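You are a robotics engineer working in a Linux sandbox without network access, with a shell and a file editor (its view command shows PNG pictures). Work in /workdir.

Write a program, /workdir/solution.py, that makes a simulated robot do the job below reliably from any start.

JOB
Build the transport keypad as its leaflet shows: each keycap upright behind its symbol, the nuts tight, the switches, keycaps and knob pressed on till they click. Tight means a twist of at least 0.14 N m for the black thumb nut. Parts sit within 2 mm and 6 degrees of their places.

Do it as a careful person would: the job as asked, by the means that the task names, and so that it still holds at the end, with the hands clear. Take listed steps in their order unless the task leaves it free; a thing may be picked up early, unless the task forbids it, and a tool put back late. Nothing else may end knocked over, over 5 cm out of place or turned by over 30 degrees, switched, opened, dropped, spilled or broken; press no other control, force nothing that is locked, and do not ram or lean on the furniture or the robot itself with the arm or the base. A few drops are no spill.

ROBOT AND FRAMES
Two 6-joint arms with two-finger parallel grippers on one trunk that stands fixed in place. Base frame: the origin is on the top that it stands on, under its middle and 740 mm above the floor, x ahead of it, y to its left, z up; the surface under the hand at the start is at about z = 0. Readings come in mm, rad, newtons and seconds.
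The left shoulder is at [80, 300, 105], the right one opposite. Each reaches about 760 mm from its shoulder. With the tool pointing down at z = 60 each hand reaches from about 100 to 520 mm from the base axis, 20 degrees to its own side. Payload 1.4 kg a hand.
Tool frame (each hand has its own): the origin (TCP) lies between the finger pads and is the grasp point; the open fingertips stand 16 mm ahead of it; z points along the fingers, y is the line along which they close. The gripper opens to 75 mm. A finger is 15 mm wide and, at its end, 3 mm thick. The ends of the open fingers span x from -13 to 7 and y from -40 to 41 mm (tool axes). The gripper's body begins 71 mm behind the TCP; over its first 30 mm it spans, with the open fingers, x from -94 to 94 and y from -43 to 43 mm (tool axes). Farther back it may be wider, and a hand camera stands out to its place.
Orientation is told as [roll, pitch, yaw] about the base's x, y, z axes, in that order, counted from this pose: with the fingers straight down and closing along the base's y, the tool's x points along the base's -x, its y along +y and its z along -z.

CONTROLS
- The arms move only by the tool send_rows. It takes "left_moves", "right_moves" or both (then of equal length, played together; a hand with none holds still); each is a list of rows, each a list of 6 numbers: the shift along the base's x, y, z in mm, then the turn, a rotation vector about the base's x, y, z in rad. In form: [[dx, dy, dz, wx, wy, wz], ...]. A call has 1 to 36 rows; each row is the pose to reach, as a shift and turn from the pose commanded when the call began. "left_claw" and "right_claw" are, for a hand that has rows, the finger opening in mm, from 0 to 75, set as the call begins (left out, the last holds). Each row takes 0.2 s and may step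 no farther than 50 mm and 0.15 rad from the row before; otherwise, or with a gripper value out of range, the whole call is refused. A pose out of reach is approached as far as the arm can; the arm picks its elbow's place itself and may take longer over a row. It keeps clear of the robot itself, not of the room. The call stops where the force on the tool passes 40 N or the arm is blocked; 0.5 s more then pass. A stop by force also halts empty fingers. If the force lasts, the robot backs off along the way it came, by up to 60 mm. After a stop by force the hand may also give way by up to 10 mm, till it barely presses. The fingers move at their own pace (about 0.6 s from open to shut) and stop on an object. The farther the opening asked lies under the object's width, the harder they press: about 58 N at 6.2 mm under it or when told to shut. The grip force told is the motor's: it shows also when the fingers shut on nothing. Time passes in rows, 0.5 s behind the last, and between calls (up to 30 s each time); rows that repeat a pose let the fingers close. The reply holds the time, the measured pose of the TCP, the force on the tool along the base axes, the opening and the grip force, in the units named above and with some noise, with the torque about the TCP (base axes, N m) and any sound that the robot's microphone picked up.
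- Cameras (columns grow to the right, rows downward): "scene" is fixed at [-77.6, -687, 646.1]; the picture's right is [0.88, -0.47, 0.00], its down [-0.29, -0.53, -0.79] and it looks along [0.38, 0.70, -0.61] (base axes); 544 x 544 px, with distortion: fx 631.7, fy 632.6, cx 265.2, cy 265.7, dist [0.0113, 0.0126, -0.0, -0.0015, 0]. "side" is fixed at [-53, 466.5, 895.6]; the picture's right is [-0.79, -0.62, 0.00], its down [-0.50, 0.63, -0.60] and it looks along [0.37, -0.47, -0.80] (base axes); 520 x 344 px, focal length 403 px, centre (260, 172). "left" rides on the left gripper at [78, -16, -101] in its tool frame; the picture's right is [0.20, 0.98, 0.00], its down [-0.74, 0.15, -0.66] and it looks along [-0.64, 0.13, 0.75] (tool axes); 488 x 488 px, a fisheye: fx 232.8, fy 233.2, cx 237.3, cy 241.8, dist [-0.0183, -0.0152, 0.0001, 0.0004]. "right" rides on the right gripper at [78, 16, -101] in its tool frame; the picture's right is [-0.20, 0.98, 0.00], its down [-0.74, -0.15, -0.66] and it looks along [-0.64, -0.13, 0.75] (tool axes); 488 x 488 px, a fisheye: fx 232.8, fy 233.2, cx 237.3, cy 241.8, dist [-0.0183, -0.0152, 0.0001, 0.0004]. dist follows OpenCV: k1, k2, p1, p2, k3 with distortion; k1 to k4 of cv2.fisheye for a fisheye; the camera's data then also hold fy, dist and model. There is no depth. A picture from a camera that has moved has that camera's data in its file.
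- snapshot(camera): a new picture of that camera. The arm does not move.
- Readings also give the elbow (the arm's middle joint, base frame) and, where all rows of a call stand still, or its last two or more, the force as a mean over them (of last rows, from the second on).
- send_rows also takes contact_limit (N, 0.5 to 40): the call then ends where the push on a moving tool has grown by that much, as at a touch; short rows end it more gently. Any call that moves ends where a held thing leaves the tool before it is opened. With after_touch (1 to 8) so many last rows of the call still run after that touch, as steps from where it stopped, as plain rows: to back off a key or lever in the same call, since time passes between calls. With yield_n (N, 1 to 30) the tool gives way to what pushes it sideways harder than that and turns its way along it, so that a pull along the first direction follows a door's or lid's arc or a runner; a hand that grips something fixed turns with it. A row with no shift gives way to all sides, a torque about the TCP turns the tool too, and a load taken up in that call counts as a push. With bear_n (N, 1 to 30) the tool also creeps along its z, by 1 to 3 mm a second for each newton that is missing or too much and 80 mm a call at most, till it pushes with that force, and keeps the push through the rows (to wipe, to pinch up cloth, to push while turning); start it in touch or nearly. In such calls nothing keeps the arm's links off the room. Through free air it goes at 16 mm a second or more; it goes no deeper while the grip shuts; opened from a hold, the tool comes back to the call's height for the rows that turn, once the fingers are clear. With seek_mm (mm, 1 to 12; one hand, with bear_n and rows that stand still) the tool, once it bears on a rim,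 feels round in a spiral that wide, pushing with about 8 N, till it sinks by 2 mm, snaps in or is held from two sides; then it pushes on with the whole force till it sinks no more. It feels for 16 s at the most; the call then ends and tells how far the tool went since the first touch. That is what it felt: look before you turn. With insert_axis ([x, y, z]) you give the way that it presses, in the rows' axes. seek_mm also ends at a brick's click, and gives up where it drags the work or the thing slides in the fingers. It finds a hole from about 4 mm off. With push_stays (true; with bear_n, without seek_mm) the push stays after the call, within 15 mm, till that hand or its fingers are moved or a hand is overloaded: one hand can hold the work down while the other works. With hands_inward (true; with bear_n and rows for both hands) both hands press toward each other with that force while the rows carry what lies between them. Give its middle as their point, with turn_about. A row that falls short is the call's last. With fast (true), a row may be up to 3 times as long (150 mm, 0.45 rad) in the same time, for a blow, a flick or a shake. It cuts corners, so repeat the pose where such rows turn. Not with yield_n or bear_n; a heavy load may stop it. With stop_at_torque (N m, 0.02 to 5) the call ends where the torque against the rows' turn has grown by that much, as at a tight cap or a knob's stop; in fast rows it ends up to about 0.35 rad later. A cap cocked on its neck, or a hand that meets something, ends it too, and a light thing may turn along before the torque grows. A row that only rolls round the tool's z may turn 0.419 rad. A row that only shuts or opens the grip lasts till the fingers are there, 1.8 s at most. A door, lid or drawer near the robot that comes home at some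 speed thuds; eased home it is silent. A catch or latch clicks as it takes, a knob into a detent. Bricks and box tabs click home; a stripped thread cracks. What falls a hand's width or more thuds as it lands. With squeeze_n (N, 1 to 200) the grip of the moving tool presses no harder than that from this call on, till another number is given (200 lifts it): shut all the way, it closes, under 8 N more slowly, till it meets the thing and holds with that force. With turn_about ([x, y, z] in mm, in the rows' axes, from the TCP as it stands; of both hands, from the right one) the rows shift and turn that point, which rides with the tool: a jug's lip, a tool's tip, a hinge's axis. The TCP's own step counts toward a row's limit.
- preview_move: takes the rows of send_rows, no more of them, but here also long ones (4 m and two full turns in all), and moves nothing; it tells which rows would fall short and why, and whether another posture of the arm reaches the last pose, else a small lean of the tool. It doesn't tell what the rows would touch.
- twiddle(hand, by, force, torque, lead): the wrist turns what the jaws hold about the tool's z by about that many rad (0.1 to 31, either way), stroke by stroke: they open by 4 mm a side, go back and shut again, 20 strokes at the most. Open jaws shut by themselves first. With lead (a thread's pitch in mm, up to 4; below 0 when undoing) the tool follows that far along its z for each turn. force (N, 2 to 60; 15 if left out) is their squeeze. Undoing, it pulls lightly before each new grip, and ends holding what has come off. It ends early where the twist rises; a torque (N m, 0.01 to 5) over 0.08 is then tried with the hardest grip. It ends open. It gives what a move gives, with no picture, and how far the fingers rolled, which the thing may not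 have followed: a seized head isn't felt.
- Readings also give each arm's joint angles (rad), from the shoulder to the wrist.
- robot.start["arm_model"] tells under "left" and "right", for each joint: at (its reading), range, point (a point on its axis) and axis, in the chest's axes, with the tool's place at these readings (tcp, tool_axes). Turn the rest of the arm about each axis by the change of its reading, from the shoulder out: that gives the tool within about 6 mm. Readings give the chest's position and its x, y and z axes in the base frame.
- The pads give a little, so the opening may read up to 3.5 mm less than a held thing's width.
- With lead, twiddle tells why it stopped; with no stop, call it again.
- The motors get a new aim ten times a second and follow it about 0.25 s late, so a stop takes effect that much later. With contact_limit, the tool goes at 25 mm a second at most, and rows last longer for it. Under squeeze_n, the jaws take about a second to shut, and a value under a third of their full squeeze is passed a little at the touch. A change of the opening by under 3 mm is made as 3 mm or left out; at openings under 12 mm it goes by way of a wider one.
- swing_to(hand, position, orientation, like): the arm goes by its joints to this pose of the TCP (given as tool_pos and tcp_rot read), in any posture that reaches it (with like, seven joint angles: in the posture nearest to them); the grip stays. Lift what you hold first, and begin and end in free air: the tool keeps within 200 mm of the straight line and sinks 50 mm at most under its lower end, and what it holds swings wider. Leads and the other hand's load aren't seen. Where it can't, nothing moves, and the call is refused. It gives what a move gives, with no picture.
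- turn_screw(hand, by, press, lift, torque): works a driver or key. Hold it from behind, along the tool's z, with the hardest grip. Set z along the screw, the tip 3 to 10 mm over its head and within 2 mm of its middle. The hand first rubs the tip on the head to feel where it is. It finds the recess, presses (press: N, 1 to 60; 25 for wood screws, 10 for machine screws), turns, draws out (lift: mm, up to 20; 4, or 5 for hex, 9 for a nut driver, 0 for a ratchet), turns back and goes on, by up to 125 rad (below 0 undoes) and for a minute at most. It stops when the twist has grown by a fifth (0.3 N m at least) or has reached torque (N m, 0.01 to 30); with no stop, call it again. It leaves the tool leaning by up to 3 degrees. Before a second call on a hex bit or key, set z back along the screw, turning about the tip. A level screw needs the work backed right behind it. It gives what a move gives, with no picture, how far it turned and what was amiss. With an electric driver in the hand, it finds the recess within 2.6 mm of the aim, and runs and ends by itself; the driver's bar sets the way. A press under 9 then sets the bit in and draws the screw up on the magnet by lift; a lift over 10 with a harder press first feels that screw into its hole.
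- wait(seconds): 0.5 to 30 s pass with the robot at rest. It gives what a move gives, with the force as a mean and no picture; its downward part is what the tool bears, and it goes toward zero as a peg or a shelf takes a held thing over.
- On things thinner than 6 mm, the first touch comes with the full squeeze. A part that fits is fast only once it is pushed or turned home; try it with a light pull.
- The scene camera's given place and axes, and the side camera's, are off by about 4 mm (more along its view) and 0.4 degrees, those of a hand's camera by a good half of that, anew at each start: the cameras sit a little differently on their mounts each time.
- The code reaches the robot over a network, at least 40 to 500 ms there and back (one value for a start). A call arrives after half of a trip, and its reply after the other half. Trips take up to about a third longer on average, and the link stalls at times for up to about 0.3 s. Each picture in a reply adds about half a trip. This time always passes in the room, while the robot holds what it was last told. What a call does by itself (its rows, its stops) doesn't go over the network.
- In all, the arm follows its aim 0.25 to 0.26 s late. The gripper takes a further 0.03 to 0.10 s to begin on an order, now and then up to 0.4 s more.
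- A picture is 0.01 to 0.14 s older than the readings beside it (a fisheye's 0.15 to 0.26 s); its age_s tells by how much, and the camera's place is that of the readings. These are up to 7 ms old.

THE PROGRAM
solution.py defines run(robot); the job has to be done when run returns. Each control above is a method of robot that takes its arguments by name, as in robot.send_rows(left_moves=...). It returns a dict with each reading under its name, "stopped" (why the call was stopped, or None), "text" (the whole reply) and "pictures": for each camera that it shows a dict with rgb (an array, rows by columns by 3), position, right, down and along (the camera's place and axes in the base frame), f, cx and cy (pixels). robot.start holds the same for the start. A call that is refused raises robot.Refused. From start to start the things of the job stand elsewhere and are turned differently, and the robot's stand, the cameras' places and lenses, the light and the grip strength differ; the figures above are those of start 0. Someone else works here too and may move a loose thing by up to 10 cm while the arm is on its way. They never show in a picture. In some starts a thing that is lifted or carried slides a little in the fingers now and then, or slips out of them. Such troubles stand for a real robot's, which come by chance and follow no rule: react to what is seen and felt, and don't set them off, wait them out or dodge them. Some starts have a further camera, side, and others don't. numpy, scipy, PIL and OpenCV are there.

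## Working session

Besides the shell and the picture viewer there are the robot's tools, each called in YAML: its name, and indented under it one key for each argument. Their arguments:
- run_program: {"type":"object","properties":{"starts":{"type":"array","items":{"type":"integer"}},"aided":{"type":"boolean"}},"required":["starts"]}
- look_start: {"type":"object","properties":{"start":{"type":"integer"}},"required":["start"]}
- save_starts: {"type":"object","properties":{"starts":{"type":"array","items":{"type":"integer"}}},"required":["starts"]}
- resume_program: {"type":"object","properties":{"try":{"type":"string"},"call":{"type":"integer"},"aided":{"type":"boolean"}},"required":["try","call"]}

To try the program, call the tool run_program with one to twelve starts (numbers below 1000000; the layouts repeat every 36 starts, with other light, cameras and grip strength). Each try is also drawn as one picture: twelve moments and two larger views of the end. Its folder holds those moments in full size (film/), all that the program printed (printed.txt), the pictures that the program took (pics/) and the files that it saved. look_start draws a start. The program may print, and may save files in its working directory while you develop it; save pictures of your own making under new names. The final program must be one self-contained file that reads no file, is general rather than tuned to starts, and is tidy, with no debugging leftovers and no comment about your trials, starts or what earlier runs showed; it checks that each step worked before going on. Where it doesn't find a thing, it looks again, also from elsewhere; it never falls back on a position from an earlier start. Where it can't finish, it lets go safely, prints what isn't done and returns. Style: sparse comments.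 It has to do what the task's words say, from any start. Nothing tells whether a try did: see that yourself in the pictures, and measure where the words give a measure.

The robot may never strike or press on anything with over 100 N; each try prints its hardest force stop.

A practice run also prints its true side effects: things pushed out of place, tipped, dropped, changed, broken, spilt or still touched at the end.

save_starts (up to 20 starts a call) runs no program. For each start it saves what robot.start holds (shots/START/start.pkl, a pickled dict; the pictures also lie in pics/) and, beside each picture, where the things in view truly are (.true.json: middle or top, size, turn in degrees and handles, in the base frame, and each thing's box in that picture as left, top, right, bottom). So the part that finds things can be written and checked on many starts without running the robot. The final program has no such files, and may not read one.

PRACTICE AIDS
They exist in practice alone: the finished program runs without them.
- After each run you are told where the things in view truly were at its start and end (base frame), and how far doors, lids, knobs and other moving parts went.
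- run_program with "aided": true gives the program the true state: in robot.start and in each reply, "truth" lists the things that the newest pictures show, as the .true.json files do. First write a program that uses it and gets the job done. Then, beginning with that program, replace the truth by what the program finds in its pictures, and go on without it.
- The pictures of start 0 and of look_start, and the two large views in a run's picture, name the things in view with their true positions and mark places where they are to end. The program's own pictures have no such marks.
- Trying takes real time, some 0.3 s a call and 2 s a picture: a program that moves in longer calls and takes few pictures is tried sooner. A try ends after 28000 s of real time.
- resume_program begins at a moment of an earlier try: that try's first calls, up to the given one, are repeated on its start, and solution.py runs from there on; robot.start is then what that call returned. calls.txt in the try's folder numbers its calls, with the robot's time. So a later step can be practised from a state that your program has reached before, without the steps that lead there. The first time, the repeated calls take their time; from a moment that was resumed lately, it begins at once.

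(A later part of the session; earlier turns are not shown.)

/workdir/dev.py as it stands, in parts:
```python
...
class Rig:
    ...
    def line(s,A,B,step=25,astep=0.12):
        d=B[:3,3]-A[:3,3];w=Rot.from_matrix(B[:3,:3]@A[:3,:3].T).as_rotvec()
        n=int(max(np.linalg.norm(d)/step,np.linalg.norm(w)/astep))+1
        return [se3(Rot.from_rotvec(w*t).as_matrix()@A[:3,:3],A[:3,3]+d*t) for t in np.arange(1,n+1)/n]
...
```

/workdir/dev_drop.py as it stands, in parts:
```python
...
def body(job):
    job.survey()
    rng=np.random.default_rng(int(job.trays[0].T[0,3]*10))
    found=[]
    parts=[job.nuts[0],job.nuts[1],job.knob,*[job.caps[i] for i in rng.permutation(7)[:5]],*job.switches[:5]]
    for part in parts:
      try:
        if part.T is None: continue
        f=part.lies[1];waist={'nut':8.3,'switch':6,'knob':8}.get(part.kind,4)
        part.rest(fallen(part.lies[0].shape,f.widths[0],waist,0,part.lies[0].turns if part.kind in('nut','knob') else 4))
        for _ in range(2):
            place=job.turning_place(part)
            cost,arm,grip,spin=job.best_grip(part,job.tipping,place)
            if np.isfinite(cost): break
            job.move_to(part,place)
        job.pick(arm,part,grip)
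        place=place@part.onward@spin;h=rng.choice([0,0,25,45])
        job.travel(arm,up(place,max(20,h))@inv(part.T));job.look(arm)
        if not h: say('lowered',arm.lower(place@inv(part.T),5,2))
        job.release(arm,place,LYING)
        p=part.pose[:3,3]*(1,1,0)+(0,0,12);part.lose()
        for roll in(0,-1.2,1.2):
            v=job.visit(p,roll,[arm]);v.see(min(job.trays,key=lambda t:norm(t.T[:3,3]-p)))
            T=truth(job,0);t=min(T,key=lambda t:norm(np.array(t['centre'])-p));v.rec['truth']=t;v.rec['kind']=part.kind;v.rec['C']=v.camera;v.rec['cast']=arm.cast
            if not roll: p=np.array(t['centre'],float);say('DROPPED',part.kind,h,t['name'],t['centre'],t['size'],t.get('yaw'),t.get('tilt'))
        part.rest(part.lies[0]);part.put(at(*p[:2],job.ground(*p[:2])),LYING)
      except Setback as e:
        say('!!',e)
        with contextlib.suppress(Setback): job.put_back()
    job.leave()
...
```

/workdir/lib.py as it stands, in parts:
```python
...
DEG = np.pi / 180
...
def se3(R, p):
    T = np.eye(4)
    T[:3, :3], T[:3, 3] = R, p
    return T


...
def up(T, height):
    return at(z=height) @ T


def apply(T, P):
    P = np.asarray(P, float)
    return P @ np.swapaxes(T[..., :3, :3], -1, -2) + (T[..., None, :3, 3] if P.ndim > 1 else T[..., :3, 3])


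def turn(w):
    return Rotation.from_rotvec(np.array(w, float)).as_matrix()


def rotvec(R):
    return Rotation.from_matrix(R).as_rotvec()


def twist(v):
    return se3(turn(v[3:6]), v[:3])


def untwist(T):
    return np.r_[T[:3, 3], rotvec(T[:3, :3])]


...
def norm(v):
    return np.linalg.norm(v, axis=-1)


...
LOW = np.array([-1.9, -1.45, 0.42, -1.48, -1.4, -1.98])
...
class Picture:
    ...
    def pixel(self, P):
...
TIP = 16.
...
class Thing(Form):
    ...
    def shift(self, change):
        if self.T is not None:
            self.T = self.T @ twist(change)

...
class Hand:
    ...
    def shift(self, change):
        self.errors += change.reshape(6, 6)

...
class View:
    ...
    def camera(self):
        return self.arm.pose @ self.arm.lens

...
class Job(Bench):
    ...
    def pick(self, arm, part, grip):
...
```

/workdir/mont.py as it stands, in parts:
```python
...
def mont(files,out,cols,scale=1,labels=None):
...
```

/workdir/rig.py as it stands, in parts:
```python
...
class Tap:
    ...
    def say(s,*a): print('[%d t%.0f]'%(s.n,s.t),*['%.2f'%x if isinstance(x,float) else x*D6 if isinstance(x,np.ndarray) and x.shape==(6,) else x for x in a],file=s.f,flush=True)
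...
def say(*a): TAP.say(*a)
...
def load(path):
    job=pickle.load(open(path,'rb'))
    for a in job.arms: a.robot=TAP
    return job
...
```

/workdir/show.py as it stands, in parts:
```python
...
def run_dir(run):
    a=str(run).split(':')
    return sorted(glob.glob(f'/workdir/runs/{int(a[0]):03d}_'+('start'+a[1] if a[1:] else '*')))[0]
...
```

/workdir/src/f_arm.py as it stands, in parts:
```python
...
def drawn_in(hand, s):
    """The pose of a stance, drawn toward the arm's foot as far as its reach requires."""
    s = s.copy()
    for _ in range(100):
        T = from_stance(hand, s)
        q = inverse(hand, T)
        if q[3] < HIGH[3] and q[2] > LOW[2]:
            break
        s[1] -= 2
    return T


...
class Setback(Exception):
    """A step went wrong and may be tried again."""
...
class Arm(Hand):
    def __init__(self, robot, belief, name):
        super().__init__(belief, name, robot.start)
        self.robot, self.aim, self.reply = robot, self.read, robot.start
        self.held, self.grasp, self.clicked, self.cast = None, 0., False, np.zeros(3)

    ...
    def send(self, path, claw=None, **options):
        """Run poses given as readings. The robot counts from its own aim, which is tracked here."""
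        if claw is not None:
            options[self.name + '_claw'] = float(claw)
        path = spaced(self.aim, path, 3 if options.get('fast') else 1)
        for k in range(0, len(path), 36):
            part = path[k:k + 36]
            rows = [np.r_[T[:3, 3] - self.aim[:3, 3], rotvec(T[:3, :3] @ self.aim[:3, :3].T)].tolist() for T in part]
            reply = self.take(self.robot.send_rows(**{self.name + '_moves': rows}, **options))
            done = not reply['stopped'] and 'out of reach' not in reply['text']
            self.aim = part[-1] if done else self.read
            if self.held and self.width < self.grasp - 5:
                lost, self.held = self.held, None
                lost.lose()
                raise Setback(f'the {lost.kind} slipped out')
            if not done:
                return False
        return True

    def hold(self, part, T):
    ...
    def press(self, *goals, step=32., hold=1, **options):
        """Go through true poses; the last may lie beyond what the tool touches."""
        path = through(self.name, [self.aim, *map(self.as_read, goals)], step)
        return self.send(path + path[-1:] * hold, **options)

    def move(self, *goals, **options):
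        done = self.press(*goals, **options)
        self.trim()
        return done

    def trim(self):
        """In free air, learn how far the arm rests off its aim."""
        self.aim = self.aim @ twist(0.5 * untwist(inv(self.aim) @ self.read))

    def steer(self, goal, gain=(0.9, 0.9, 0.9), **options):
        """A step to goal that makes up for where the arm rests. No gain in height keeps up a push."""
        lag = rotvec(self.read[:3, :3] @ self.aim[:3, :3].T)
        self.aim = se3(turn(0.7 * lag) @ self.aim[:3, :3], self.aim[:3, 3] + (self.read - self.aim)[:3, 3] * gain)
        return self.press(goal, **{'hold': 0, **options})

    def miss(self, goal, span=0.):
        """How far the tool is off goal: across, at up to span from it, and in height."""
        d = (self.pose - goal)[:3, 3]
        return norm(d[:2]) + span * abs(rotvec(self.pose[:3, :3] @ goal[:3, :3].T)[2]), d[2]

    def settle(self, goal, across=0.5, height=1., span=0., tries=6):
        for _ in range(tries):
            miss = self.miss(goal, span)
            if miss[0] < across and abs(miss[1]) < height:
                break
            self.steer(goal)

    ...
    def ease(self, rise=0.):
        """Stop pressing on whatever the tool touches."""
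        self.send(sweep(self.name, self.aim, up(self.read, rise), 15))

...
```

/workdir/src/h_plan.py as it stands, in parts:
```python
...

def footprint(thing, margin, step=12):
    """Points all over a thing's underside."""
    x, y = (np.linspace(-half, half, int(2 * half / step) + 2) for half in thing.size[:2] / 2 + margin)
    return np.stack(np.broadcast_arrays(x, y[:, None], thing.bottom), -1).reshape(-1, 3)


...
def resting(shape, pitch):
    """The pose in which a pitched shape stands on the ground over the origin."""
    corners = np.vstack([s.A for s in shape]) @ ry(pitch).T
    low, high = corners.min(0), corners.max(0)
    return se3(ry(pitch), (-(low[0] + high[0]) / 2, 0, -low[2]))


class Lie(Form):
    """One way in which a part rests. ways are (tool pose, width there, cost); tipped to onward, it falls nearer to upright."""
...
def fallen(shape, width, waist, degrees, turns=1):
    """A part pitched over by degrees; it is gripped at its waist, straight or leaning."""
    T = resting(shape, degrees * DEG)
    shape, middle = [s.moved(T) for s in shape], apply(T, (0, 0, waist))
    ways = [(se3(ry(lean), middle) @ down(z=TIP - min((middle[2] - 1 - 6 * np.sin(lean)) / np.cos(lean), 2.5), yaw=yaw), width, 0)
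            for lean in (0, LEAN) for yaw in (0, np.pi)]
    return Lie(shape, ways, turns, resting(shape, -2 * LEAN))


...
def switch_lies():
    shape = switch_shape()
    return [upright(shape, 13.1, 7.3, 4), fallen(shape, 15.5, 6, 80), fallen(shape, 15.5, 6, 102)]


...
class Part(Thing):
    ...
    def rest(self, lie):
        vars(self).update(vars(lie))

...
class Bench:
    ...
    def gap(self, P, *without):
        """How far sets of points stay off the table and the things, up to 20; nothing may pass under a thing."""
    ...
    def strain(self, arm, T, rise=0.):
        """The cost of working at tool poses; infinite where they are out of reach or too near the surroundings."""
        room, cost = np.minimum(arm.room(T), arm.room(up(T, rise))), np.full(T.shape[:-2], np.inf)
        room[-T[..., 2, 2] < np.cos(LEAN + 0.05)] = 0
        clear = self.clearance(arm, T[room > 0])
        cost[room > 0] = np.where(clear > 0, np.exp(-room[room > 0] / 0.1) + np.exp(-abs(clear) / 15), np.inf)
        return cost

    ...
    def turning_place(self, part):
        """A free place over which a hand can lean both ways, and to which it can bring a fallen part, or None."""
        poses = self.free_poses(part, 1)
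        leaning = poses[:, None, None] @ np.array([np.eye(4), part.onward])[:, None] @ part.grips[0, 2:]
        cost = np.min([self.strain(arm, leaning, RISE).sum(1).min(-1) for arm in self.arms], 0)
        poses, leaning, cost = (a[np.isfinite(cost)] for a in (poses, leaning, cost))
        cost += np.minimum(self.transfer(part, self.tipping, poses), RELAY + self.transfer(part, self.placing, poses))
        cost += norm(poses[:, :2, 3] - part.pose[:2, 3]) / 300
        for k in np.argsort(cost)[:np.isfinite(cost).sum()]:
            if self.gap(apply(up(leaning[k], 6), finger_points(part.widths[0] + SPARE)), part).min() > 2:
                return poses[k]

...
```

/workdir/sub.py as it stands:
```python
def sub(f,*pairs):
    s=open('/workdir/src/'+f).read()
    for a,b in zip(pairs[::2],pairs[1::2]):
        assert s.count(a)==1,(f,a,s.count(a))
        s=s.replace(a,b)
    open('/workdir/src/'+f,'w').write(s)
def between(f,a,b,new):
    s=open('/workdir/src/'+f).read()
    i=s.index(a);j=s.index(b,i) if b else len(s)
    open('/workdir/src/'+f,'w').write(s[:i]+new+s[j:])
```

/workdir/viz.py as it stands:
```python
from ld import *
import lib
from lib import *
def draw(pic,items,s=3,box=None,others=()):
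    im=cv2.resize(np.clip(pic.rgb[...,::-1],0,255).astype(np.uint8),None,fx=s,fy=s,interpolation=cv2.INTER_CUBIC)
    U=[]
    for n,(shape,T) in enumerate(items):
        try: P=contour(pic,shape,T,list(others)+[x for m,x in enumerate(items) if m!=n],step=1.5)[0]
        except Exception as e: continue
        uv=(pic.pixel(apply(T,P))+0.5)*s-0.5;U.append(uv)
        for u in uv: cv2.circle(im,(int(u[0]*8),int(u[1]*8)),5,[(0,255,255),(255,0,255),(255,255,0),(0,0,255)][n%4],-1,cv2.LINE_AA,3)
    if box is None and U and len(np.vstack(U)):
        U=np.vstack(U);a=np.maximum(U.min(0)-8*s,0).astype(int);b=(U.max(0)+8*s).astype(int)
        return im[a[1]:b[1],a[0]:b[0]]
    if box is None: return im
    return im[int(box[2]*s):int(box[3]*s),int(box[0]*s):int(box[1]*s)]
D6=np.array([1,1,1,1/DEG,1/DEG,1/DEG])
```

```bash
cd /workdir; grep -h '^\[12[78] \|^\[17[1-5] ' runs/022_start289/out.txt | cut -c1-330; echo;  sed -n '/^\[39 /,/^\[66 /p' runs/022_start297/out.txt | cut -c1-140; grep 'DROPPED knob' -B22 runs/022_start289/out.txt | cut -c1-120 | head -16
```

```text
[127 t223] == pick right green ((3), (2)) cpu30
[127 t223] # route -28.73 -14.78 85 230
[128 t230] r 29 {'claw': 31.5} [ 199.7 -303.3   59.7] y-108.4 t36.8 F [ 0.3  1.1 -1. ] Tz -0.03 w 31.70 0.00 right hand out of reach, approached as far as the arm can: row 26 (row 26: the arm would meet the robot's body; short by 2.0 mm and 0.087 rad)
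[128 t230] !! the way was blocked
[128 t230] == move_to purple [ 240. -340.    8.   -0.   -0. -120.] cpu31
[128 t230] == pick right purple ((0), (1)) cpu31
[128 t230] # route 5.90 5.90 42 500
[171 t280]   fit tray 0.77 209 s1 [-0.34  0.28  0.33  0.01  0.03  0.15] sd [0.44 0.42 0.44] 0.03s
[171 t280]   fit purple 0.91 75 s1 [ 1.67 -0.9   2.68 -0.22  0.7  -0.03] sd [3.75 3.65 0.31] 0.02s
[171 t280] == pick left purple ((0), (0)) cpu32
[171 t280] # route 4.69 4.69 30 500
[172 t283] r 12  [ 278.1 -301.6  128. ] y0.0 t0.3 F [-0.6 -0.  -0.4] Tz -0.02 w 31.10 0.00
[172 t283] # route -41.83 -33.36 85 230
[173 t316] l 36 {'claw': 31.5} [190.6 247.3 178.7] y-41.1 t0.3 F [0.8 0.  0.9] Tz 0.01 w 31.70 0.10 left hand out of reach, approached as far as the arm can: row 20 (row 20: joint 4 at its end (1 is at the shoulder); short by 28.0 mm and 0.0 rad)
[173 t316] !! the way was blocked
[173 t316] == pick right yellow ((2), (2)) cpu60
[173 t316] # route -22.04 -22.04 85 230
[174 t332] l 36  [187.  249.2 178. ] y-41.3 t0.5 F [-0.5 -0.7 -0.4] Tz 0.01 w 31.70 0.10 left hand out of reach, approached as far as the arm can: row 1 (row 1: joint 4 at its end (1 is at the shoulder); short by 34.0 mm and 0.017 rad)
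[174 t332] !! the way was blocked
[174 t332] == pick right grey ((0), (2)) cpu75
[174 t332] # route -25.63 -25.63 85 230
[175 t347] l 36  [182.5 251.2 176.1] y-41.4 t0.4 F [0.7 0.  0.5] Tz 0.03 w 31.70 0.00 left hand out of reach, approached as far as the arm can: row 1 (row 1: joint 4 at its end (1 is at the shoulder); short by 37.0 mm and 0.017 rad)
[175 t347] !! the way was blocked
[175 t347] CRASH Traceback (most recent call last):
[175 t347] END rack [276.02 342.54  -0.03   0.01   0.    -0.62] 
[175 t347] END tray [ 299.4  -258.38   -0.16    0.      0.03   -0.65] 
[175 t347] END base [ 200.26   42.69   -0.     -0.03   -0.01 -146.74] False
[175 t347] END board [362.61 426.38  18.15  -5.44   6.35  93.18] False
[175 t347] END plate [308.7  341.98  20.04   0.18  -0.22 -90.27] False
[175 t347] END nut [ 354. -180.    8.    0.    0.    0.] False
[175 t347] END nut [ 357. -242.    8.    0.    0.    0.] False
[175 t347] END switch [226.72 409.39   8.     0.     0.    33.86] False
[175 t347] END switch [240.06 359.48   8.     0.    -0.    41.88] False
[175 t347] END switch [220.12 258.94   7.98  -0.    -0.    -0.86] False
[175 t347] END switch [161.37 343.14   8.01  -0.    -0.    -0.62] False
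[175 t347] END switch [220.4  314.76   8.    -0.    -0.    -1.15] False
[175 t347] END switch [160.42 286.92   8.    -0.     0.    -2.14] False
[175 t347] END switch [161.91 398.87   8.     0.    -0.    -0.72] False
[175 t347] END grey [ 210.28 -201.39    8.      0.      0.    -90.3 ] False
[175 t347] END blue [ 280.09 -230.04    8.01    0.     -0.    -90.72] False
[175 t347] END green [ 206.33 -295.46    8.01   -0.     -0.    -25.64] False
[175 t347] END white [ 292.83 -326.      8.     -0.     -0.     74.71] False
[175 t347] END red [ 280.72 -173.94    8.      0.     -0.     -0.7 ] False
[175 t347] END yellow [ 209.6  -257.35    8.     -0.     -0.    -90.86] False
[175 t347] END purple [ 239.48 -339.81    8.      0.      0.   -120.02] False
[175 t347] END knob [ 290. -327.    8.    0.    0.    0.] False
[175 t347] cpu90

[39 t89]   fit base 0.81 444 s4 [-1.08  0.44 -0.55 -0.01  0.5  -0.06] sd [1.   0.69 0.64] 0.04s
[39 t89]   fit base 0.81 444 s0 [ 0.02  0.02 -0.04 -0.05  0.13 -0.01] sd [0.14 0.14 0.28] 0.03s
[39 t89] == pick right nut ((8), (2)) cpu28
[39 t89] # route 9.00 9.00 30 500
[40 t93] l 13  [279.1 298.5 127.6] y-0.9 t0.4 F [ 1.6 -0.3  0.5] Tz -0.03 w 75.00 0.10
[40 t93] # route 5.93 5.93 30 500
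[41 t98] r 21 {'claw': 34.7} [ 418.1 -192.    49.8] y122.8 t37.7 F [ 0.7  0.9 -0.2] Tz 0.01 w 34.90 0.00
[42 t98]   fit tray 0.93 225 s2 [-0.22 -0.94  0.85 -0.26  0.13  0.02] sd [0.85 0.85 0.76] 0.03s
[42 t98] # unlike nut [0.12]
[42 t98]   fit nut 0.83 34 s7 [-1.35 -0.2   8.05  0.03 -0.41 -0.32] sd [0.33 0.34 0.35] 0.02s
[43 t100] r 5  [ 419.2 -189.9   36.8] y122.8 t37.8 F [ 0.3 -0.   0.8] Tz -0.01 w 34.90 0.00
[44 t100]   fit tray 0.93 213 s1 [-0.01 -0.01 -0.35  0.05  0.14 -0.05] sd [0.52 0.51 0.43] 0.04s
[44 t100]   fit nut 0.86 44 s6 [-1.05 -0.07  7.32 -0.33 -0.38  0.2 ] sd [0.25 0.26 0.3 ] 0.02s
[45 t101] r 1  [ 419.9 -188.8   34.8] y123.3 t38.3 F [ 0.5 -0.6  4. ] Tz -0.03 w 34.90 0.10
[46 t102] r 1  [ 419.8 -188.9   34.5] y123.2 t38.3 F [0.  0.  8.7] Tz -0.03 w 34.90 0.00
[47 t103] r 1  [ 420.9 -188.5   34. ] y123.7 t38.3 F [-1.4  0.7 12.9] Tz -0.08 w 34.90 0.20
[48 t104] r 1  [ 420.7 -188.6   34.7] y123.6 t38.3 F [ 2.   3.3 14.4] Tz -0.15 w 34.90 0.10
[49 t104] r 1  [ 420.9 -188.1   34.4] y123.8 t38.8 F [-1.3 -0.4 18.2] Tz -0.06 w 34.90 0.10
[50 t105] r 1  [ 420.9 -188.4   34.3] y123.8 t38.8 F [-1.9  0.6 23.3] Tz -0.15 w 34.90 0.20
[51 t106] r 1  [ 420.6 -188.6   33.9] y123.9 t38.7 F [-0.2  1.6 25.6] Tz -0.10 w 34.90 0.10
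[52 t107] r 1  [ 420.5 -188.2   33.8] y123.9 t38.6 F [-0.6  0.3 26.1] Tz -0.11 w 34.90 0.00
[52 t107] !! something is in the way of the fingers
[52 t107] == pick right nut ((9), (2)) cpu29
[52 t107] # route 4.67 4.67 42 500
[53 t110] r 7 {'claw': 34.7} [ 401.6 -139.9   35.5] y134.2 t39.4 F [ 1.2 -2.8 14.4] Tz 0.20 w 34.90 0.10
[54 t110]   fit tray 0.95 219 s27 [-1.67  1.22 -1.47  0.33  0.35 -0.14] sd [0.44 0.46 0.6 ] 0.04s
[54 t110]   fit tray 0.95 219 s9 [-1.81  1.35 -1.52  0.29  0.28 -0.18] sd [2.05 2.05 0.6 ] 0.08s
[54 t110] # unlike nut [0.12]
[54 t110]   fit nut 0.85 36 s82 [-3.83  2.03 10.1  -1.92 -2.59  1.33] sd [0.49 0.5  0.42] 0.01s
[54 t110]   fit nut 0.87 36 s11 [-4.24  2.64  7.81 -0.22 -0.03  0.2 ] sd [2.06 2.06 0.42] 0.02s
[55 t112] r 5  [ 402.5 -136.7   35.9] y135.9 t39.9 F [ 1.8 -2.5 18.2] Tz 0.13 w 35.10 0.70
[56 t112]   fit tray 0.95 220 s10 [-0.28  0.11 -0.89  0.21  0.2   0.07] sd [0.3  0.35 0.28] 0.03s
[56 t112]   fit nut 0.84 41 s7 [-0.88 -0.15  6.88 -0.88 -0.66  0.6 ] sd [0.27 0.26 0.32] 0.02s
[57 t113] r 1  [ 402.2 -133.5   36.1] y136.6 t40.3 F [ 2.9 -4.1 23.6] Tz 0.11 w 35.10 0.30
[58 t114] r 1  [ 402.7 -114.2   24.4] y132.5 t40.0 F [-0.8  1.2 14.3] Tz -0.06 w 34.90 0.20
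[59 t114] r 1  [ 402.5 -114.7   25.5] y133.0 t39.8 F [-2.4  5.3 14.2] Tz -0.12 w 34.80 0.10
[60 t115] r 1  [ 402.8 -115.6   26. ] y133.1 t37.8 F [-2.9  5.9 13.9] Tz -0.08 w 34.60 0.10
[61 t116] r 1  [ 403.1 -119.5   26.2] y133.5 t37.4 F [-0.1  7.2 12.1] Tz -0.11 w 34.60 0.00
[62 t117] r 1  [ 403.5 -120.9   25.7] y133.4 t37.4 F [-2.3  6.6 14.3] Tz -0.26 w 34.50 0.10
[63 t118] r 1  [ 400.9 -129.6   25.1] y134.2 t37.8 F [ 4.   5.8 10.1] Tz -0.28 w 34.50 0.10
[64 t119] r 1  [ 401.  -129.4   24.7] y134.8 t37.7 F [ 2.7  3.3 10.1] Tz -0.10 w 34.50 0.10
[65 t122] r 6 {'n': 20, 'claw': 0.0} [ 399.  -132.6   24.2] y135.1 t38.3 F [ 0.8  3.8 11.5] Tz 0.05 w 20.80 15.80
[65 t122] # grip nut 0.10 [ 1.25  4.1   4.44 -1.25  0.27  0.11]
[65 t122] # route 4.30 4.30 30 500
[66 t128] r 30  [ 337.1 -162.2   32.9] y-56.7 t45.7 F [-1.  -1.9 -0.8] Tz -0.02 w 20.80 15.70
[104 t189] r 5  [ 371.5 -311.6   36. ] y111.1 t38.0 F [ 0.3 -0.   0.8] Tz 0.01 w 43.70 0.00
[105 t189]   fit tray 0.93 207 s0 [ 0.13 -0.02  0.05  0.09 -0.05  0.03] sd [0.33 0.27 0.4 ] 0.05s
[105 t189]   fit knob 0.95 70 s2 [ 0.03  0.23 -1.32 -0.55 -0.13  0.15] sd [0.25 0.23 0.35] 0.03s
[106 t190] r 1  [ 371.6 -311.2   27.2] y110.8 t38.1 F [-1.2 -1.1  1. ] Tz 0.00 w 43.70 0.40
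[107 t192] r 6 {'n': 40, 'claw': 0.0} [ 371.1 -311.7   26.2] y111.4 t38.4 F [ 0.  -0.1  0.2] Tz -0.02 w 30.80 38.70
[107 t192] # grip knob 0.10 [-0.03  0.05  0.6   0.37  0.44 -0.09]
[107 t192] # route 4.27 4.27 42 500
[108 t200] r 34  [ 359.1 -311.1   54.7] y-89.0 t37.5 F [ 0.1 -0.1  0.7] Tz 0.02 w 30.80 38.40
[109 t200]   fit tray 0.86 162 s1 [-0.05 -0.62  0.01 -0.2  -0.02  0.02] sd [0.58 0.61 0.49] 0.04s
[110 t201] r 1  [ 359.6 -313.4   39.6] y-89.7 t37.5 F [-0.3  0.5  0.2] Tz 0.06 w 30.80 38.40
[111 t202] r 1  [ 359.7 -313.5   35.9] y-90.5 t37.5 F [3.8 1.4 3. ] Tz -0.03 w 30.80 38.70
[112 t203] r 1  [ 359.9 -312.6   35.4] y-90.3 t37.5 F [ 1.5 -1.5  2.8] Tz 0.01 w 30.80 38.50
[113 t204] r 1  [ 360.  -312.4   35.2] y-90.0 t37.8 F [-0.1  0.1  2.8] Tz 0.00 w 30.80 38.50
[114 t205] r 1  [ 360.1 -312.3   35.1] y-90.0 t37.8 F [-1.3  0.3  4.6] Tz -0.03 w 30.80 38.50
[115 t206] r 1  [ 360.2 -312.8   34.7] y-89.7 t38.2 F [-0.8 -0.1  7. ] Tz -0.01 w 30.80 38.40
[115 t206] lowered 0.01
```

View /workdir/runs/022_start297/film.png

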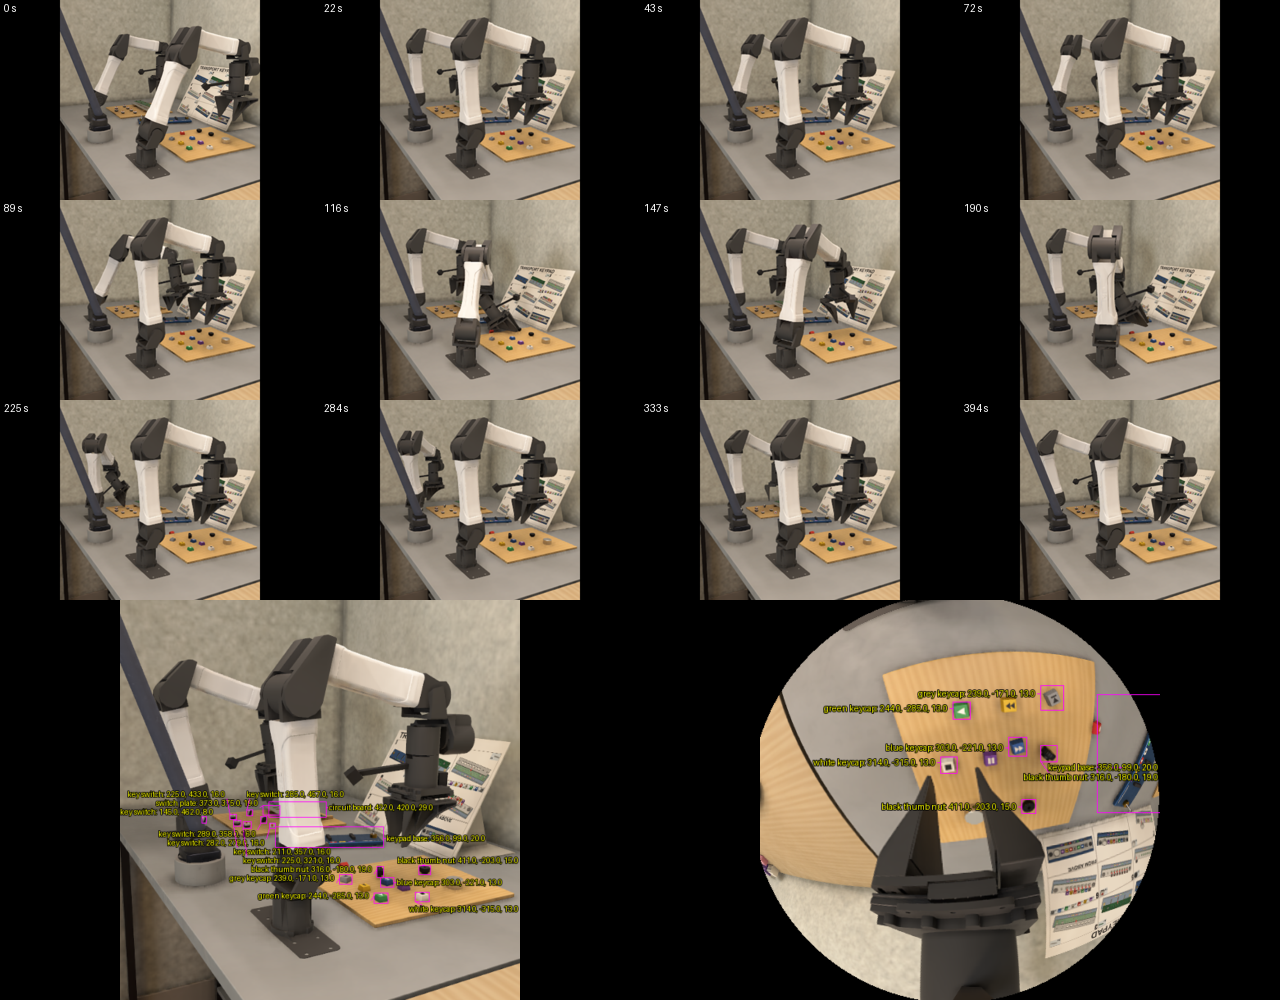

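```bash
cd /workdir; cat > t40.py <<'E'
from show import *
import json
def box(x0,x1,y0,y1,z0,z1): return np.array([(x,y,z) for x in(x0,x1) for y in(y0,y1) for z in(z0,z1)],float)
E_=[(a,b) for a in range(8) for b in range(a) if bin(a^b).count('1')==1]
log=pickle.load(open(run_dir('22:297')+'/calls.pkl','rb'));r=log[0][2];ims=[]
for cam in('scene','side'):
    if cam not in r['pictures']: continue
    pic=Picture(r['pictures'][cam]);s=3;im=cv2.resize(np.clip(pic.rgb[...,::-1]*1.8,0,255).astype(np.uint8),None,fx=s,fy=s,interpolation=cv2.INTER_CUBIC)
    for h in('left','right'):
        T=se3(Rotation.from_euler('xyz',r[h+'_tcp_rot']).as_matrix()@DOWN,r[h+'_tool_pos'])
        for B,c in((box(-94,94,-43,43,-71,-101),(0,255,255)),(box(-87,-1,-94,94,-71,-101),(255,0,255))):
            u=(pic.pixel(apply(inv(pic.T)@T,B))*s).astype(int)
            for a,b in E_: cv2.line(im,tuple(u[a].tolist()),tuple(u[b].tolist()),c,1)
        u=(pic.pixel(apply(inv(pic.T)@T,(-20,0,-60)))*s).astype(int)
        ims.append(im[max(u[1]-260,0):u[1]+220,max(u[0]-320,0):u[0]+320])
ims=[i for i in ims if i.size]
mont(ims,'v/a.png',2)
E
python3 t40.py
```

```text
(no output)
```

View /workdir/v/a.png

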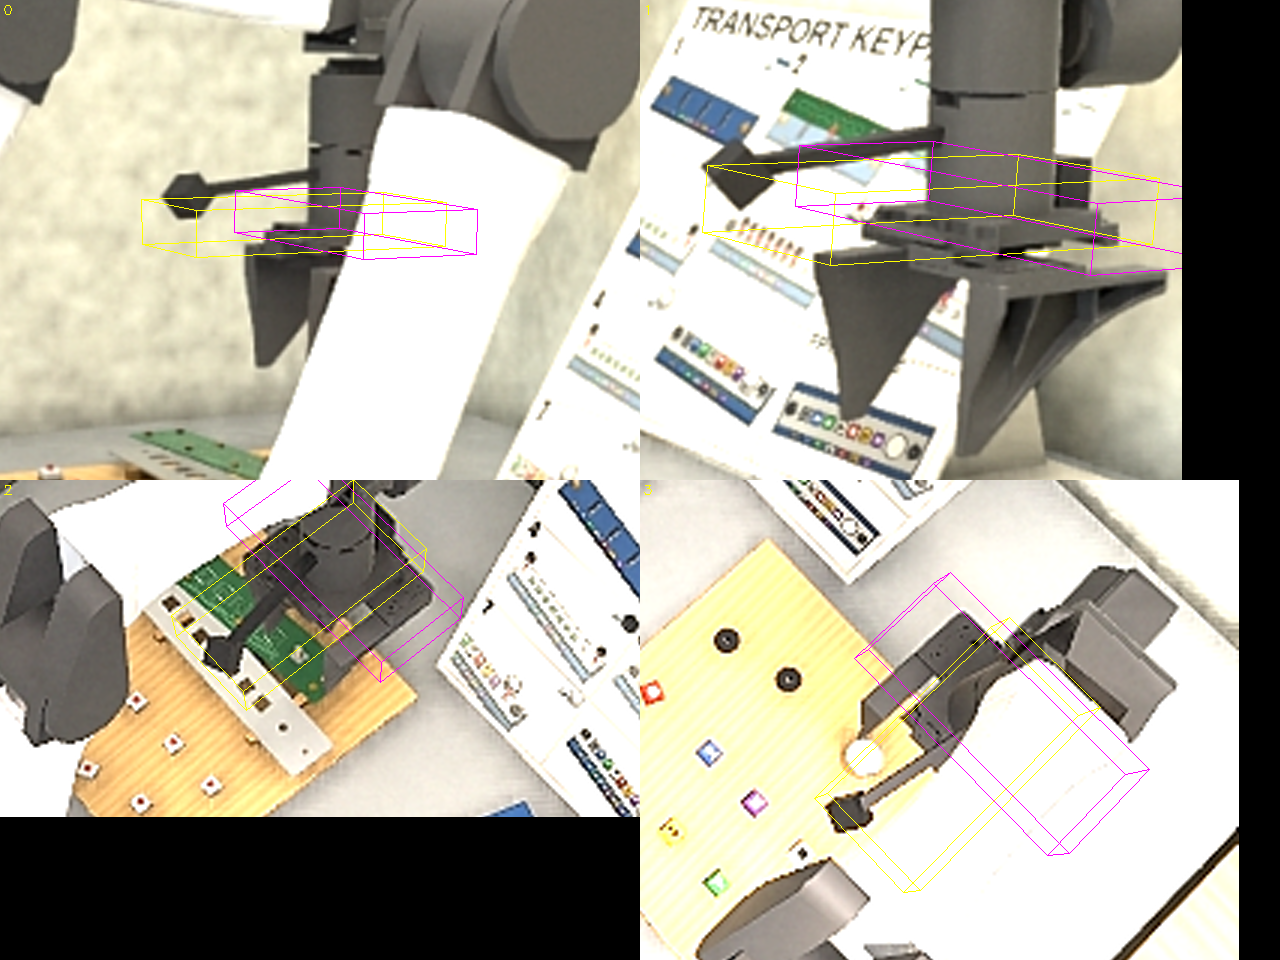

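```bash
cd /workdir; cat > t41.py <<'E'
from show import *
log=pickle.load(open(run_dir('22:297')+'/calls.pkl','rb'));r=log[0][2]
T=se3(Rotation.from_euler('xyz',r['right_tcp_rot']).as_matrix()@DOWN,r['right_tool_pos'])
pic=Picture(r['pictures']['scene']);Z=inv(pic.T)@T
u=(pic.pixel(apply(Z,(-20,0,-60)))*3).astype(int);o=np.array([max(u[0]-320,0)-640,max(u[1]-260,0)])
e=inv(Z)[:3,3]
def hit(px,y):
    d=pic.ray((np.array(px)+o+.5)/3-.5)@Z[:3,:3];return e+d*(y-e[1])/d[1]
for name,px,ys in(('tip',(962,455),(-39,)),('front top',(972,284),(-38,)),('front top outer',(1005,290),(-55,-62)),('heel top',(1167,272),(-38,-50,-62)),('heel bot',(1165,289),(-38,-50,-62)),('mid',(1085,328),(-38,-50)),('mid2',(1040,385),(-38,-45)),('cam low',(741,209),(16,)),('cam left',(703,168),(16,)),('far tip',(850,420),(39,)),('far front top',(815,255),(38,62))):
    print(name,[hit(px,y).round(0) for y in ys])
E
python3 t41.py
```

```text
tip [array([  8., -39.,  18.])]
front top [array([ 10., -38., -58.])]
front top outer [array([  7., -55., -58.]), array([ 14., -62., -60.])]
heel top [array([-110.,  -38.,  -57.]), array([-96., -50., -60.]), array([-82., -62., -63.])]
heel bot [array([-110.,  -38.,  -49.]), array([-96., -50., -52.]), array([-82., -62., -55.])]
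mid [array([-61., -38., -34.]), array([-48., -50., -37.])]
mid2 [array([-37., -38., -10.]), array([-29., -45., -12.])]
cam low [array([ 96.,  16., -86.])]
cam left [array([ 118.,   16., -105.])]
far tip [array([ 4., 39., 22.])]
far front top [array([ 33.,  38., -59.]), array([ 13.,  62., -54.])]
```

```bash
cd /workdir; python3 - <<'E'
from sub import *
between('h_plan.py',"HULL =","def footprint",'''HULL = np.array([(x, y, z) for x in (-94, 0, 100) for y in (-45, 45) for z in (-71, -115)] + [(0, 0, 0)], float)
CAMERA = [(x, y, z) for x, z in ((70, -88), (96, -84), (112, -102)) for y in np.linspace(-32, 32, 5)]
HOVER, RISE, RELAY, SPARE = 50, 22, 1.5, 14
TO_HEELS, TO_CAMERA = 32 * DEG, 42 * DEG  # how far a hand can lean over the table


def finger_points(width, margin=2.):
    """Points round the fingers, which widen to a heel at the back, and under the camera."""
    levels = ((13.5, -7.5, 3), (8, -11, 4), (0, -18, 5.5), (-6, -24, 6), (-12, -31, 7), (-19, -38, 9), (-27, -47, 13),
              (-34, -56, 16), (-42, -69, 19), (-49, -82, 22), (-56, -95, 25))
    points = [(x, y, TIP) for x in (-4, 0, 5) for y in (0, 3 + margin)]
    points += [(x, y, z) for z, back, thick in levels for x in np.linspace(back - margin, 7 + margin, 5 if z > -15 else 3)
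               for y in np.linspace(0, thick + margin, 2 if z > -30 else 3)]
    return np.array([(x, side * (width / 2 + y), z) for x, y, z in points for side in (1, -1)] + CAMERA)


''')
sub('h_plan.py',"""min((middle[2] - 1 - 6 * np.sin(lean)) / np.cos(lean), 2.5), yaw=yaw), width, 0)
            for lean in (0, LEAN) for yaw in (0, np.pi)]
    return Lie(shape, ways, turns, resting(shape, -2 * LEAN))""","""min((middle[2] - 2 - 3.7 * np.sin(lean)) / np.cos(lean), 2.5), yaw=yaw), width, 0)
            for lean, yaw in ((0, 0), (0, np.pi), (TO_HEELS, 0), (TO_CAMERA, np.pi))]
    return Lie(shape, ways, turns, resting(shape, -TO_HEELS - TO_CAMERA))""",
"np.cos(LEAN + 0.05)","np.cos(TO_CAMERA + 0.05)",
"""            if self.gap(apply(up(leaning[k], 6), finger_points(part.widths[0] + SPARE)), part).min() > 2:
""","""            if self.gap(apply(up(leaning[k], 3), finger_points(part.widths[0] + SPARE)), part).min() > 2.5:
""","fallen(shape, 15.5, 6, 80), fallen(shape, 15.5, 6, 102)","fallen(shape, 15, 6, 72), fallen(shape, 15, 6, 105)")
sub('f_arm.py','''    """The pose of a stance, drawn toward the arm's foot as far as its reach requires."""
    s = s.copy()
    for _ in range(100):''','''    """The pose of a stance, drawn toward the arm's foot or else pitched outward as far as its reach requires."""
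    s = s.copy()
    for _ in range(200):''',"""        s[1] -= 2
""","""        if s[1] > 200 and (s[3] < 0.45 or q[2] <= LOW[2]):
            s[1] -= 2
        else:
            s[3] -= 0.01
""","""            done = not reply['stopped'] and 'out of reach' not in reply['text']
            self.aim = part[-1] if done else self.read
""","""            self.aim, self.sunk = (self.read, 0.) if reply['stopped'] else (part[-1], self.sunk)
            short = 'out of reach' in reply['text'] and norm(untwist(inv(self.aim) @ self.read) * (1, 1, 1, 150, 150, 150)) > 15
""","""            if not done:
                return False
        return True
""","""            if reply['stopped'] or short:
                return False
        return True
""","self.robot, self.aim, self.reply = robot, self.read, robot.start","self.robot, self.aim, self.sunk, self.reply = robot, self.read, 0., robot.start",
"""        done = self.press(*goals, **options)
        self.trim()
        return done
""","""        if self.press(*goals, **options):
            self.trim()
""","""        self.aim = self.aim @ twist(0.5 * untwist(inv(self.aim) @ self.read))
""","""        self.aim, self.sunk = self.aim @ twist(0.5 * untwist(inv(self.aim) @ self.read)), 0.
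""","""        lag = rotvec(self.read[:3, :3] @ self.aim[:3, :3].T)
        self.aim = se3(turn(0.7 * lag) @ self.aim[:3, :3], self.aim[:3, 3] + (self.read - self.aim)[:3, 3] * gain)
""","""        lag, shift = rotvec(self.read[:3, :3] @ self.aim[:3, :3].T), (self.read - self.aim)[:3, 3] * gain
        self.aim, self.sunk = se3(turn(0.7 * lag) @ self.aim[:3, :3], self.aim[:3, 3] + shift), self.sunk + shift[2]
""","""            if miss[0] < across and abs(miss[1]) < height:
""","""            if miss[0] < across and abs(miss[1]) < height or self.sunk > 14:
""",'''        """Stop pressing on whatever the tool touches."""
''','''        """Stop pressing on whatever the tool touches, which steering may have taken for a lag."""
        self.aim, self.sunk = up(self.aim, -max(self.sunk, 0)), 0.
''')
E
grep -n '\.move(' src/*.py | grep -v '^\S*\s*arm.move(' ; python3 - <<'E'
s=open('/workdir/dev_drop.py').read()
s=s.replace("""            if np.isfinite(cost): break
""","""            if np.isfinite(cost): break
""").replace("""        say('!!',e)
""","""        say('!!',e);job.working.ease(15)
""").replace("            cost,arm,grip,spin=","            if place is None: raise Setback('no place')\n            cost,arm,grip,spin=").replace("        job.pick(arm,part,grip)","        if np.isinf(cost): raise Setback('no grip')\n        job.pick(arm,part,grip)")
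s=s.replace("t=min(T,key=lambda t:norm(np.array(t['centre'])-p))","t=min(T,key=lambda t:norm(np.array(t['centre'])-p)+500*(part.kind not in t['name']))").replace("            if not roll: p=","            if not roll and part.kind in t['name']: p=").replace("        part.rest(part.lies[0]);part.put","        say('at',p)\n        part.rest(part.lies[0]);part.put")
open('/workdir/dev_drop.py','w').write(s)
E
python3 build.py; cp dev_drop.py solution.py
```

```text
(no output)
```

run_program:
  starts: [289,297,301]
  aided: true

```text
start 289: the program ran to its end; ended at 556 s after 341 calls; force stops 0; side effects: none; picture: runs/023_start289/film.png
truly, at the start (base frame, mm): keypad base middle [208.0, 39.0, 20.0], turned -148.0 degrees; circuit board middle [380.0, 420.0, 26.0], turned 92.0 degrees; switch plate middle [324.0, 336.0, 19.0], turned -92.0 degrees; black thumb nut middle [373.0, -170.0, 15.0], turned 179.0 degrees; black thumb nut middle [372.0, -230.0, 15.0], turned 179.0 degrees; key switch middle [244.0, 406.0, 16.0], turned 122.0 degrees; key switch middle [256.0, 356.0, 16.0], turned 40.0 degrees; key switch middle [235.0, 311.0, 16.0], turned -92.0 degrees; key switch middle [233.0, 255.0, 16.0], turned -92.0 degrees; key switch middle [178.0, 397.0, 16.0], turned -92.0 degrees; key switch middle [176.0, 341.0, 16.0], turned -92.0 degrees; key switch middle [174.0, 285.0, 16.0], turned -92.0 degrees; grey keycap middle [208.0, -202.0, 13.0], turned -91.0 degrees; blue keycap middle [277.0, -231.0, 13.0], turned -91.0 degrees; green keycap middle [203.0, -296.0, 13.0], turned -26.0 degrees; white keycap middle [290.0, -327.0, 13.0], turned -105.0 degrees
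truly, at the end (base frame, mm): keypad base middle [208.0, 39.0, 20.0], turned -148.0 degrees; circuit board middle [380.0, 421.0, 26.0], turned 92.0 degrees; switch plate middle [326.0, 339.0, 19.0], turned -89.0 degrees; black thumb nut middle [358.0, -179.0, 19.0], turned 30.0 degrees; black thumb nut middle [358.0, -242.0, 19.0], turned 180.0 degrees; key switch middle [237.0, 437.0, 16.0], turned 88.0 degrees; key switch middle [257.0, 377.0, 16.0], turned -2.0 degrees; key switch middle [256.0, 316.0, 16.0], turned -122.0 degrees; key switch middle [251.0, 238.0, 16.0], turned -91.0 degrees; key switch middle [178.0, 397.0, 16.0], turned -92.0 degrees; key switch middle [170.0, 158.0, 8.0], turned -91.0 degrees; key switch middle [171.0, 255.0, 16.0], turned -107.0 degrees; grey keycap middle [203.0, -191.0, 13.0], turned 150.0 degrees; blue keycap middle [277.0, -231.0, 13.0], turned -91.0 degrees; green keycap middle [203.0, -296.0, 13.0], turned -26.0 degrees; white keycap middle [262.0, -329.0, 16.0], turned -116.0 degrees

start 297: the program ran to its end; ended at 559 s after 325 calls; force stops 0; side effects: none; picture: runs/023_start297/film.png
truly, at the start (base frame, mm): keypad base middle [356.0, 99.0, 20.0], turned -19.0 degrees; circuit board middle [422.0, 421.0, 29.0], turned -85.0 degrees; switch plate middle [373.0, 377.0, 19.0], turned -92.0 degrees; black thumb nut middle [397.0, -132.0, 15.0], turned 169.0 degrees; black thumb nut middle [413.0, -193.0, 15.0], turned 179.0 degrees; key switch middle [288.0, 464.0, 16.0], turned -92.0 degrees; key switch middle [286.0, 408.0, 16.0], turned -92.0 degrees; key switch middle [285.0, 352.0, 16.0], turned -92.0 degrees; key switch middle [283.0, 296.0, 16.0], turned -92.0 degrees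; key switch middle [227.0, 437.0, 16.0], turned -92.0 degrees; key switch middle [209.0, 384.0, 16.0], turned 22.0 degrees; key switch middle [224.0, 326.0, 16.0], turned -92.0 degrees; grey keycap middle [241.0, -161.0, 13.0], turned 25.0 degrees; blue keycap middle [317.0, -193.0, 13.0], turned -91.0 degrees; green keycap middle [246.0, -275.0, 13.0], turned -91.0 degrees; white keycap middle [315.0, -305.0, 13.0], turned -91.0 degrees
truly, at the end (base frame, mm): keypad base middle [356.0, 99.0, 20.0], turned -19.0 degrees; circuit board middle [422.0, 421.0, 29.0], turned -85.0 degrees; switch plate middle [373.0, 378.0, 19.0], turned -92.0 degrees; black thumb nut middle [369.0, -132.0, 19.0], turned 31.0 degrees; black thumb nut middle [367.0, -192.0, 19.0], turned 30.0 degrees; key switch middle [283.0, 476.0, 16.0], turned -31.0 degrees; key switch middle [323.0, 471.0, 15.0], turned -2.0 degrees; key switch middle [282.0, 359.0, 16.0], turned -61.0 degrees; key switch middle [281.0, 280.0, 16.0], turned 60.0 degrees; key switch middle [228.0, 433.0, 16.0], turned -92.0 degrees; key switch middle [209.0, 384.0, 16.0], turned 22.0 degrees; key switch middle [226.0, 271.0, 16.0], turned -92.0 degrees; grey keycap middle [241.0, -161.0, 13.0], turned 25.0 degrees; blue keycap middle [344.0, -190.0, 13.0], turned -85.0 degrees; green keycap middle [247.0, -275.0, 16.0], turned 121.0 degrees; white keycap middle [315.0, -305.0, 13.0], turned -91.0 degrees

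start 301: the program ran to its end; ended at 495 s after 275 calls; force stops 0; side effects: none; picture: runs/023_start301/film.png
truly, at the start (base frame, mm): keypad base middle [225.0, 36.0, 20.0], turned -18.0 degrees; circuit board middle [386.0, 398.0, 26.0], turned 69.0 degrees; switch plate middle [329.0, 298.0, 19.0], turned -88.0 degrees; black thumb nut middle [366.0, -169.0, 15.0], turned -178.0 degrees; black thumb nut middle [367.0, -215.0, 15.0], turned -67.0 degrees; key switch middle [237.0, 379.0, 16.0], turned -88.0 degrees; key switch middle [239.0, 323.0, 16.0], turned -88.0 degrees; key switch middle [242.0, 267.0, 16.0], turned -88.0 degrees; key switch middle [244.0, 211.0, 16.0], turned -88.0 degrees; key switch middle [178.0, 348.0, 16.0], turned -88.0 degrees; key switch middle [188.0, 298.0, 16.0], turned -31.0 degrees; key switch middle [173.0, 218.0, 16.0], turned 46.0 degrees; grey keycap middle [186.0, -223.0, 13.0], turned -99.0 degrees; blue keycap middle [274.0, -234.0, 13.0], turned -88.0 degrees; green keycap middle [207.0, -321.0, 13.0], turned -88.0 degrees; white keycap middle [263.0, -332.0, 13.0], turned 70.0 degrees
truly, at the end (base frame, mm): keypad base middle [225.0, 36.0, 20.0], turned -18.0 degrees; circuit board middle [386.0, 398.0, 26.0], turned 69.0 degrees; switch plate middle [329.0, 298.0, 19.0], turned -88.0 degrees; black thumb nut middle [327.0, -164.0, 19.0], turned -178.0 degrees; black thumb nut middle [367.0, -223.0, 19.0], turned -178.0 degrees; key switch middle [239.0, 323.0, 16.0], turned -88.0 degrees; key switch middle [242.0, 267.0, 16.0], turned -88.0 degrees; key switch middle [125.0, 188.0, 7.0], turned 10.0 degrees; key switch middle [188.0, 297.0, 16.0], turned -31.0 degrees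; key switch middle [257.0, 241.0, 16.0], turned 44.0 degrees; grey keycap middle [230.0, -225.0, 16.0], turned 0.0 degrees; blue keycap middle [273.0, -252.0, 16.0], turned -47.0 degrees; green keycap middle [207.0, -321.0, 13.0], turned -88.0 degrees; white keycap middle [274.0, -352.0, 13.0], turned 98.0 degrees; red keycap middle [273.0, -217.0, 16.0], turned -90.0 degrees; yellow keycap middle [205.0, -265.0, 13.0], turned -88.0 degrees
```

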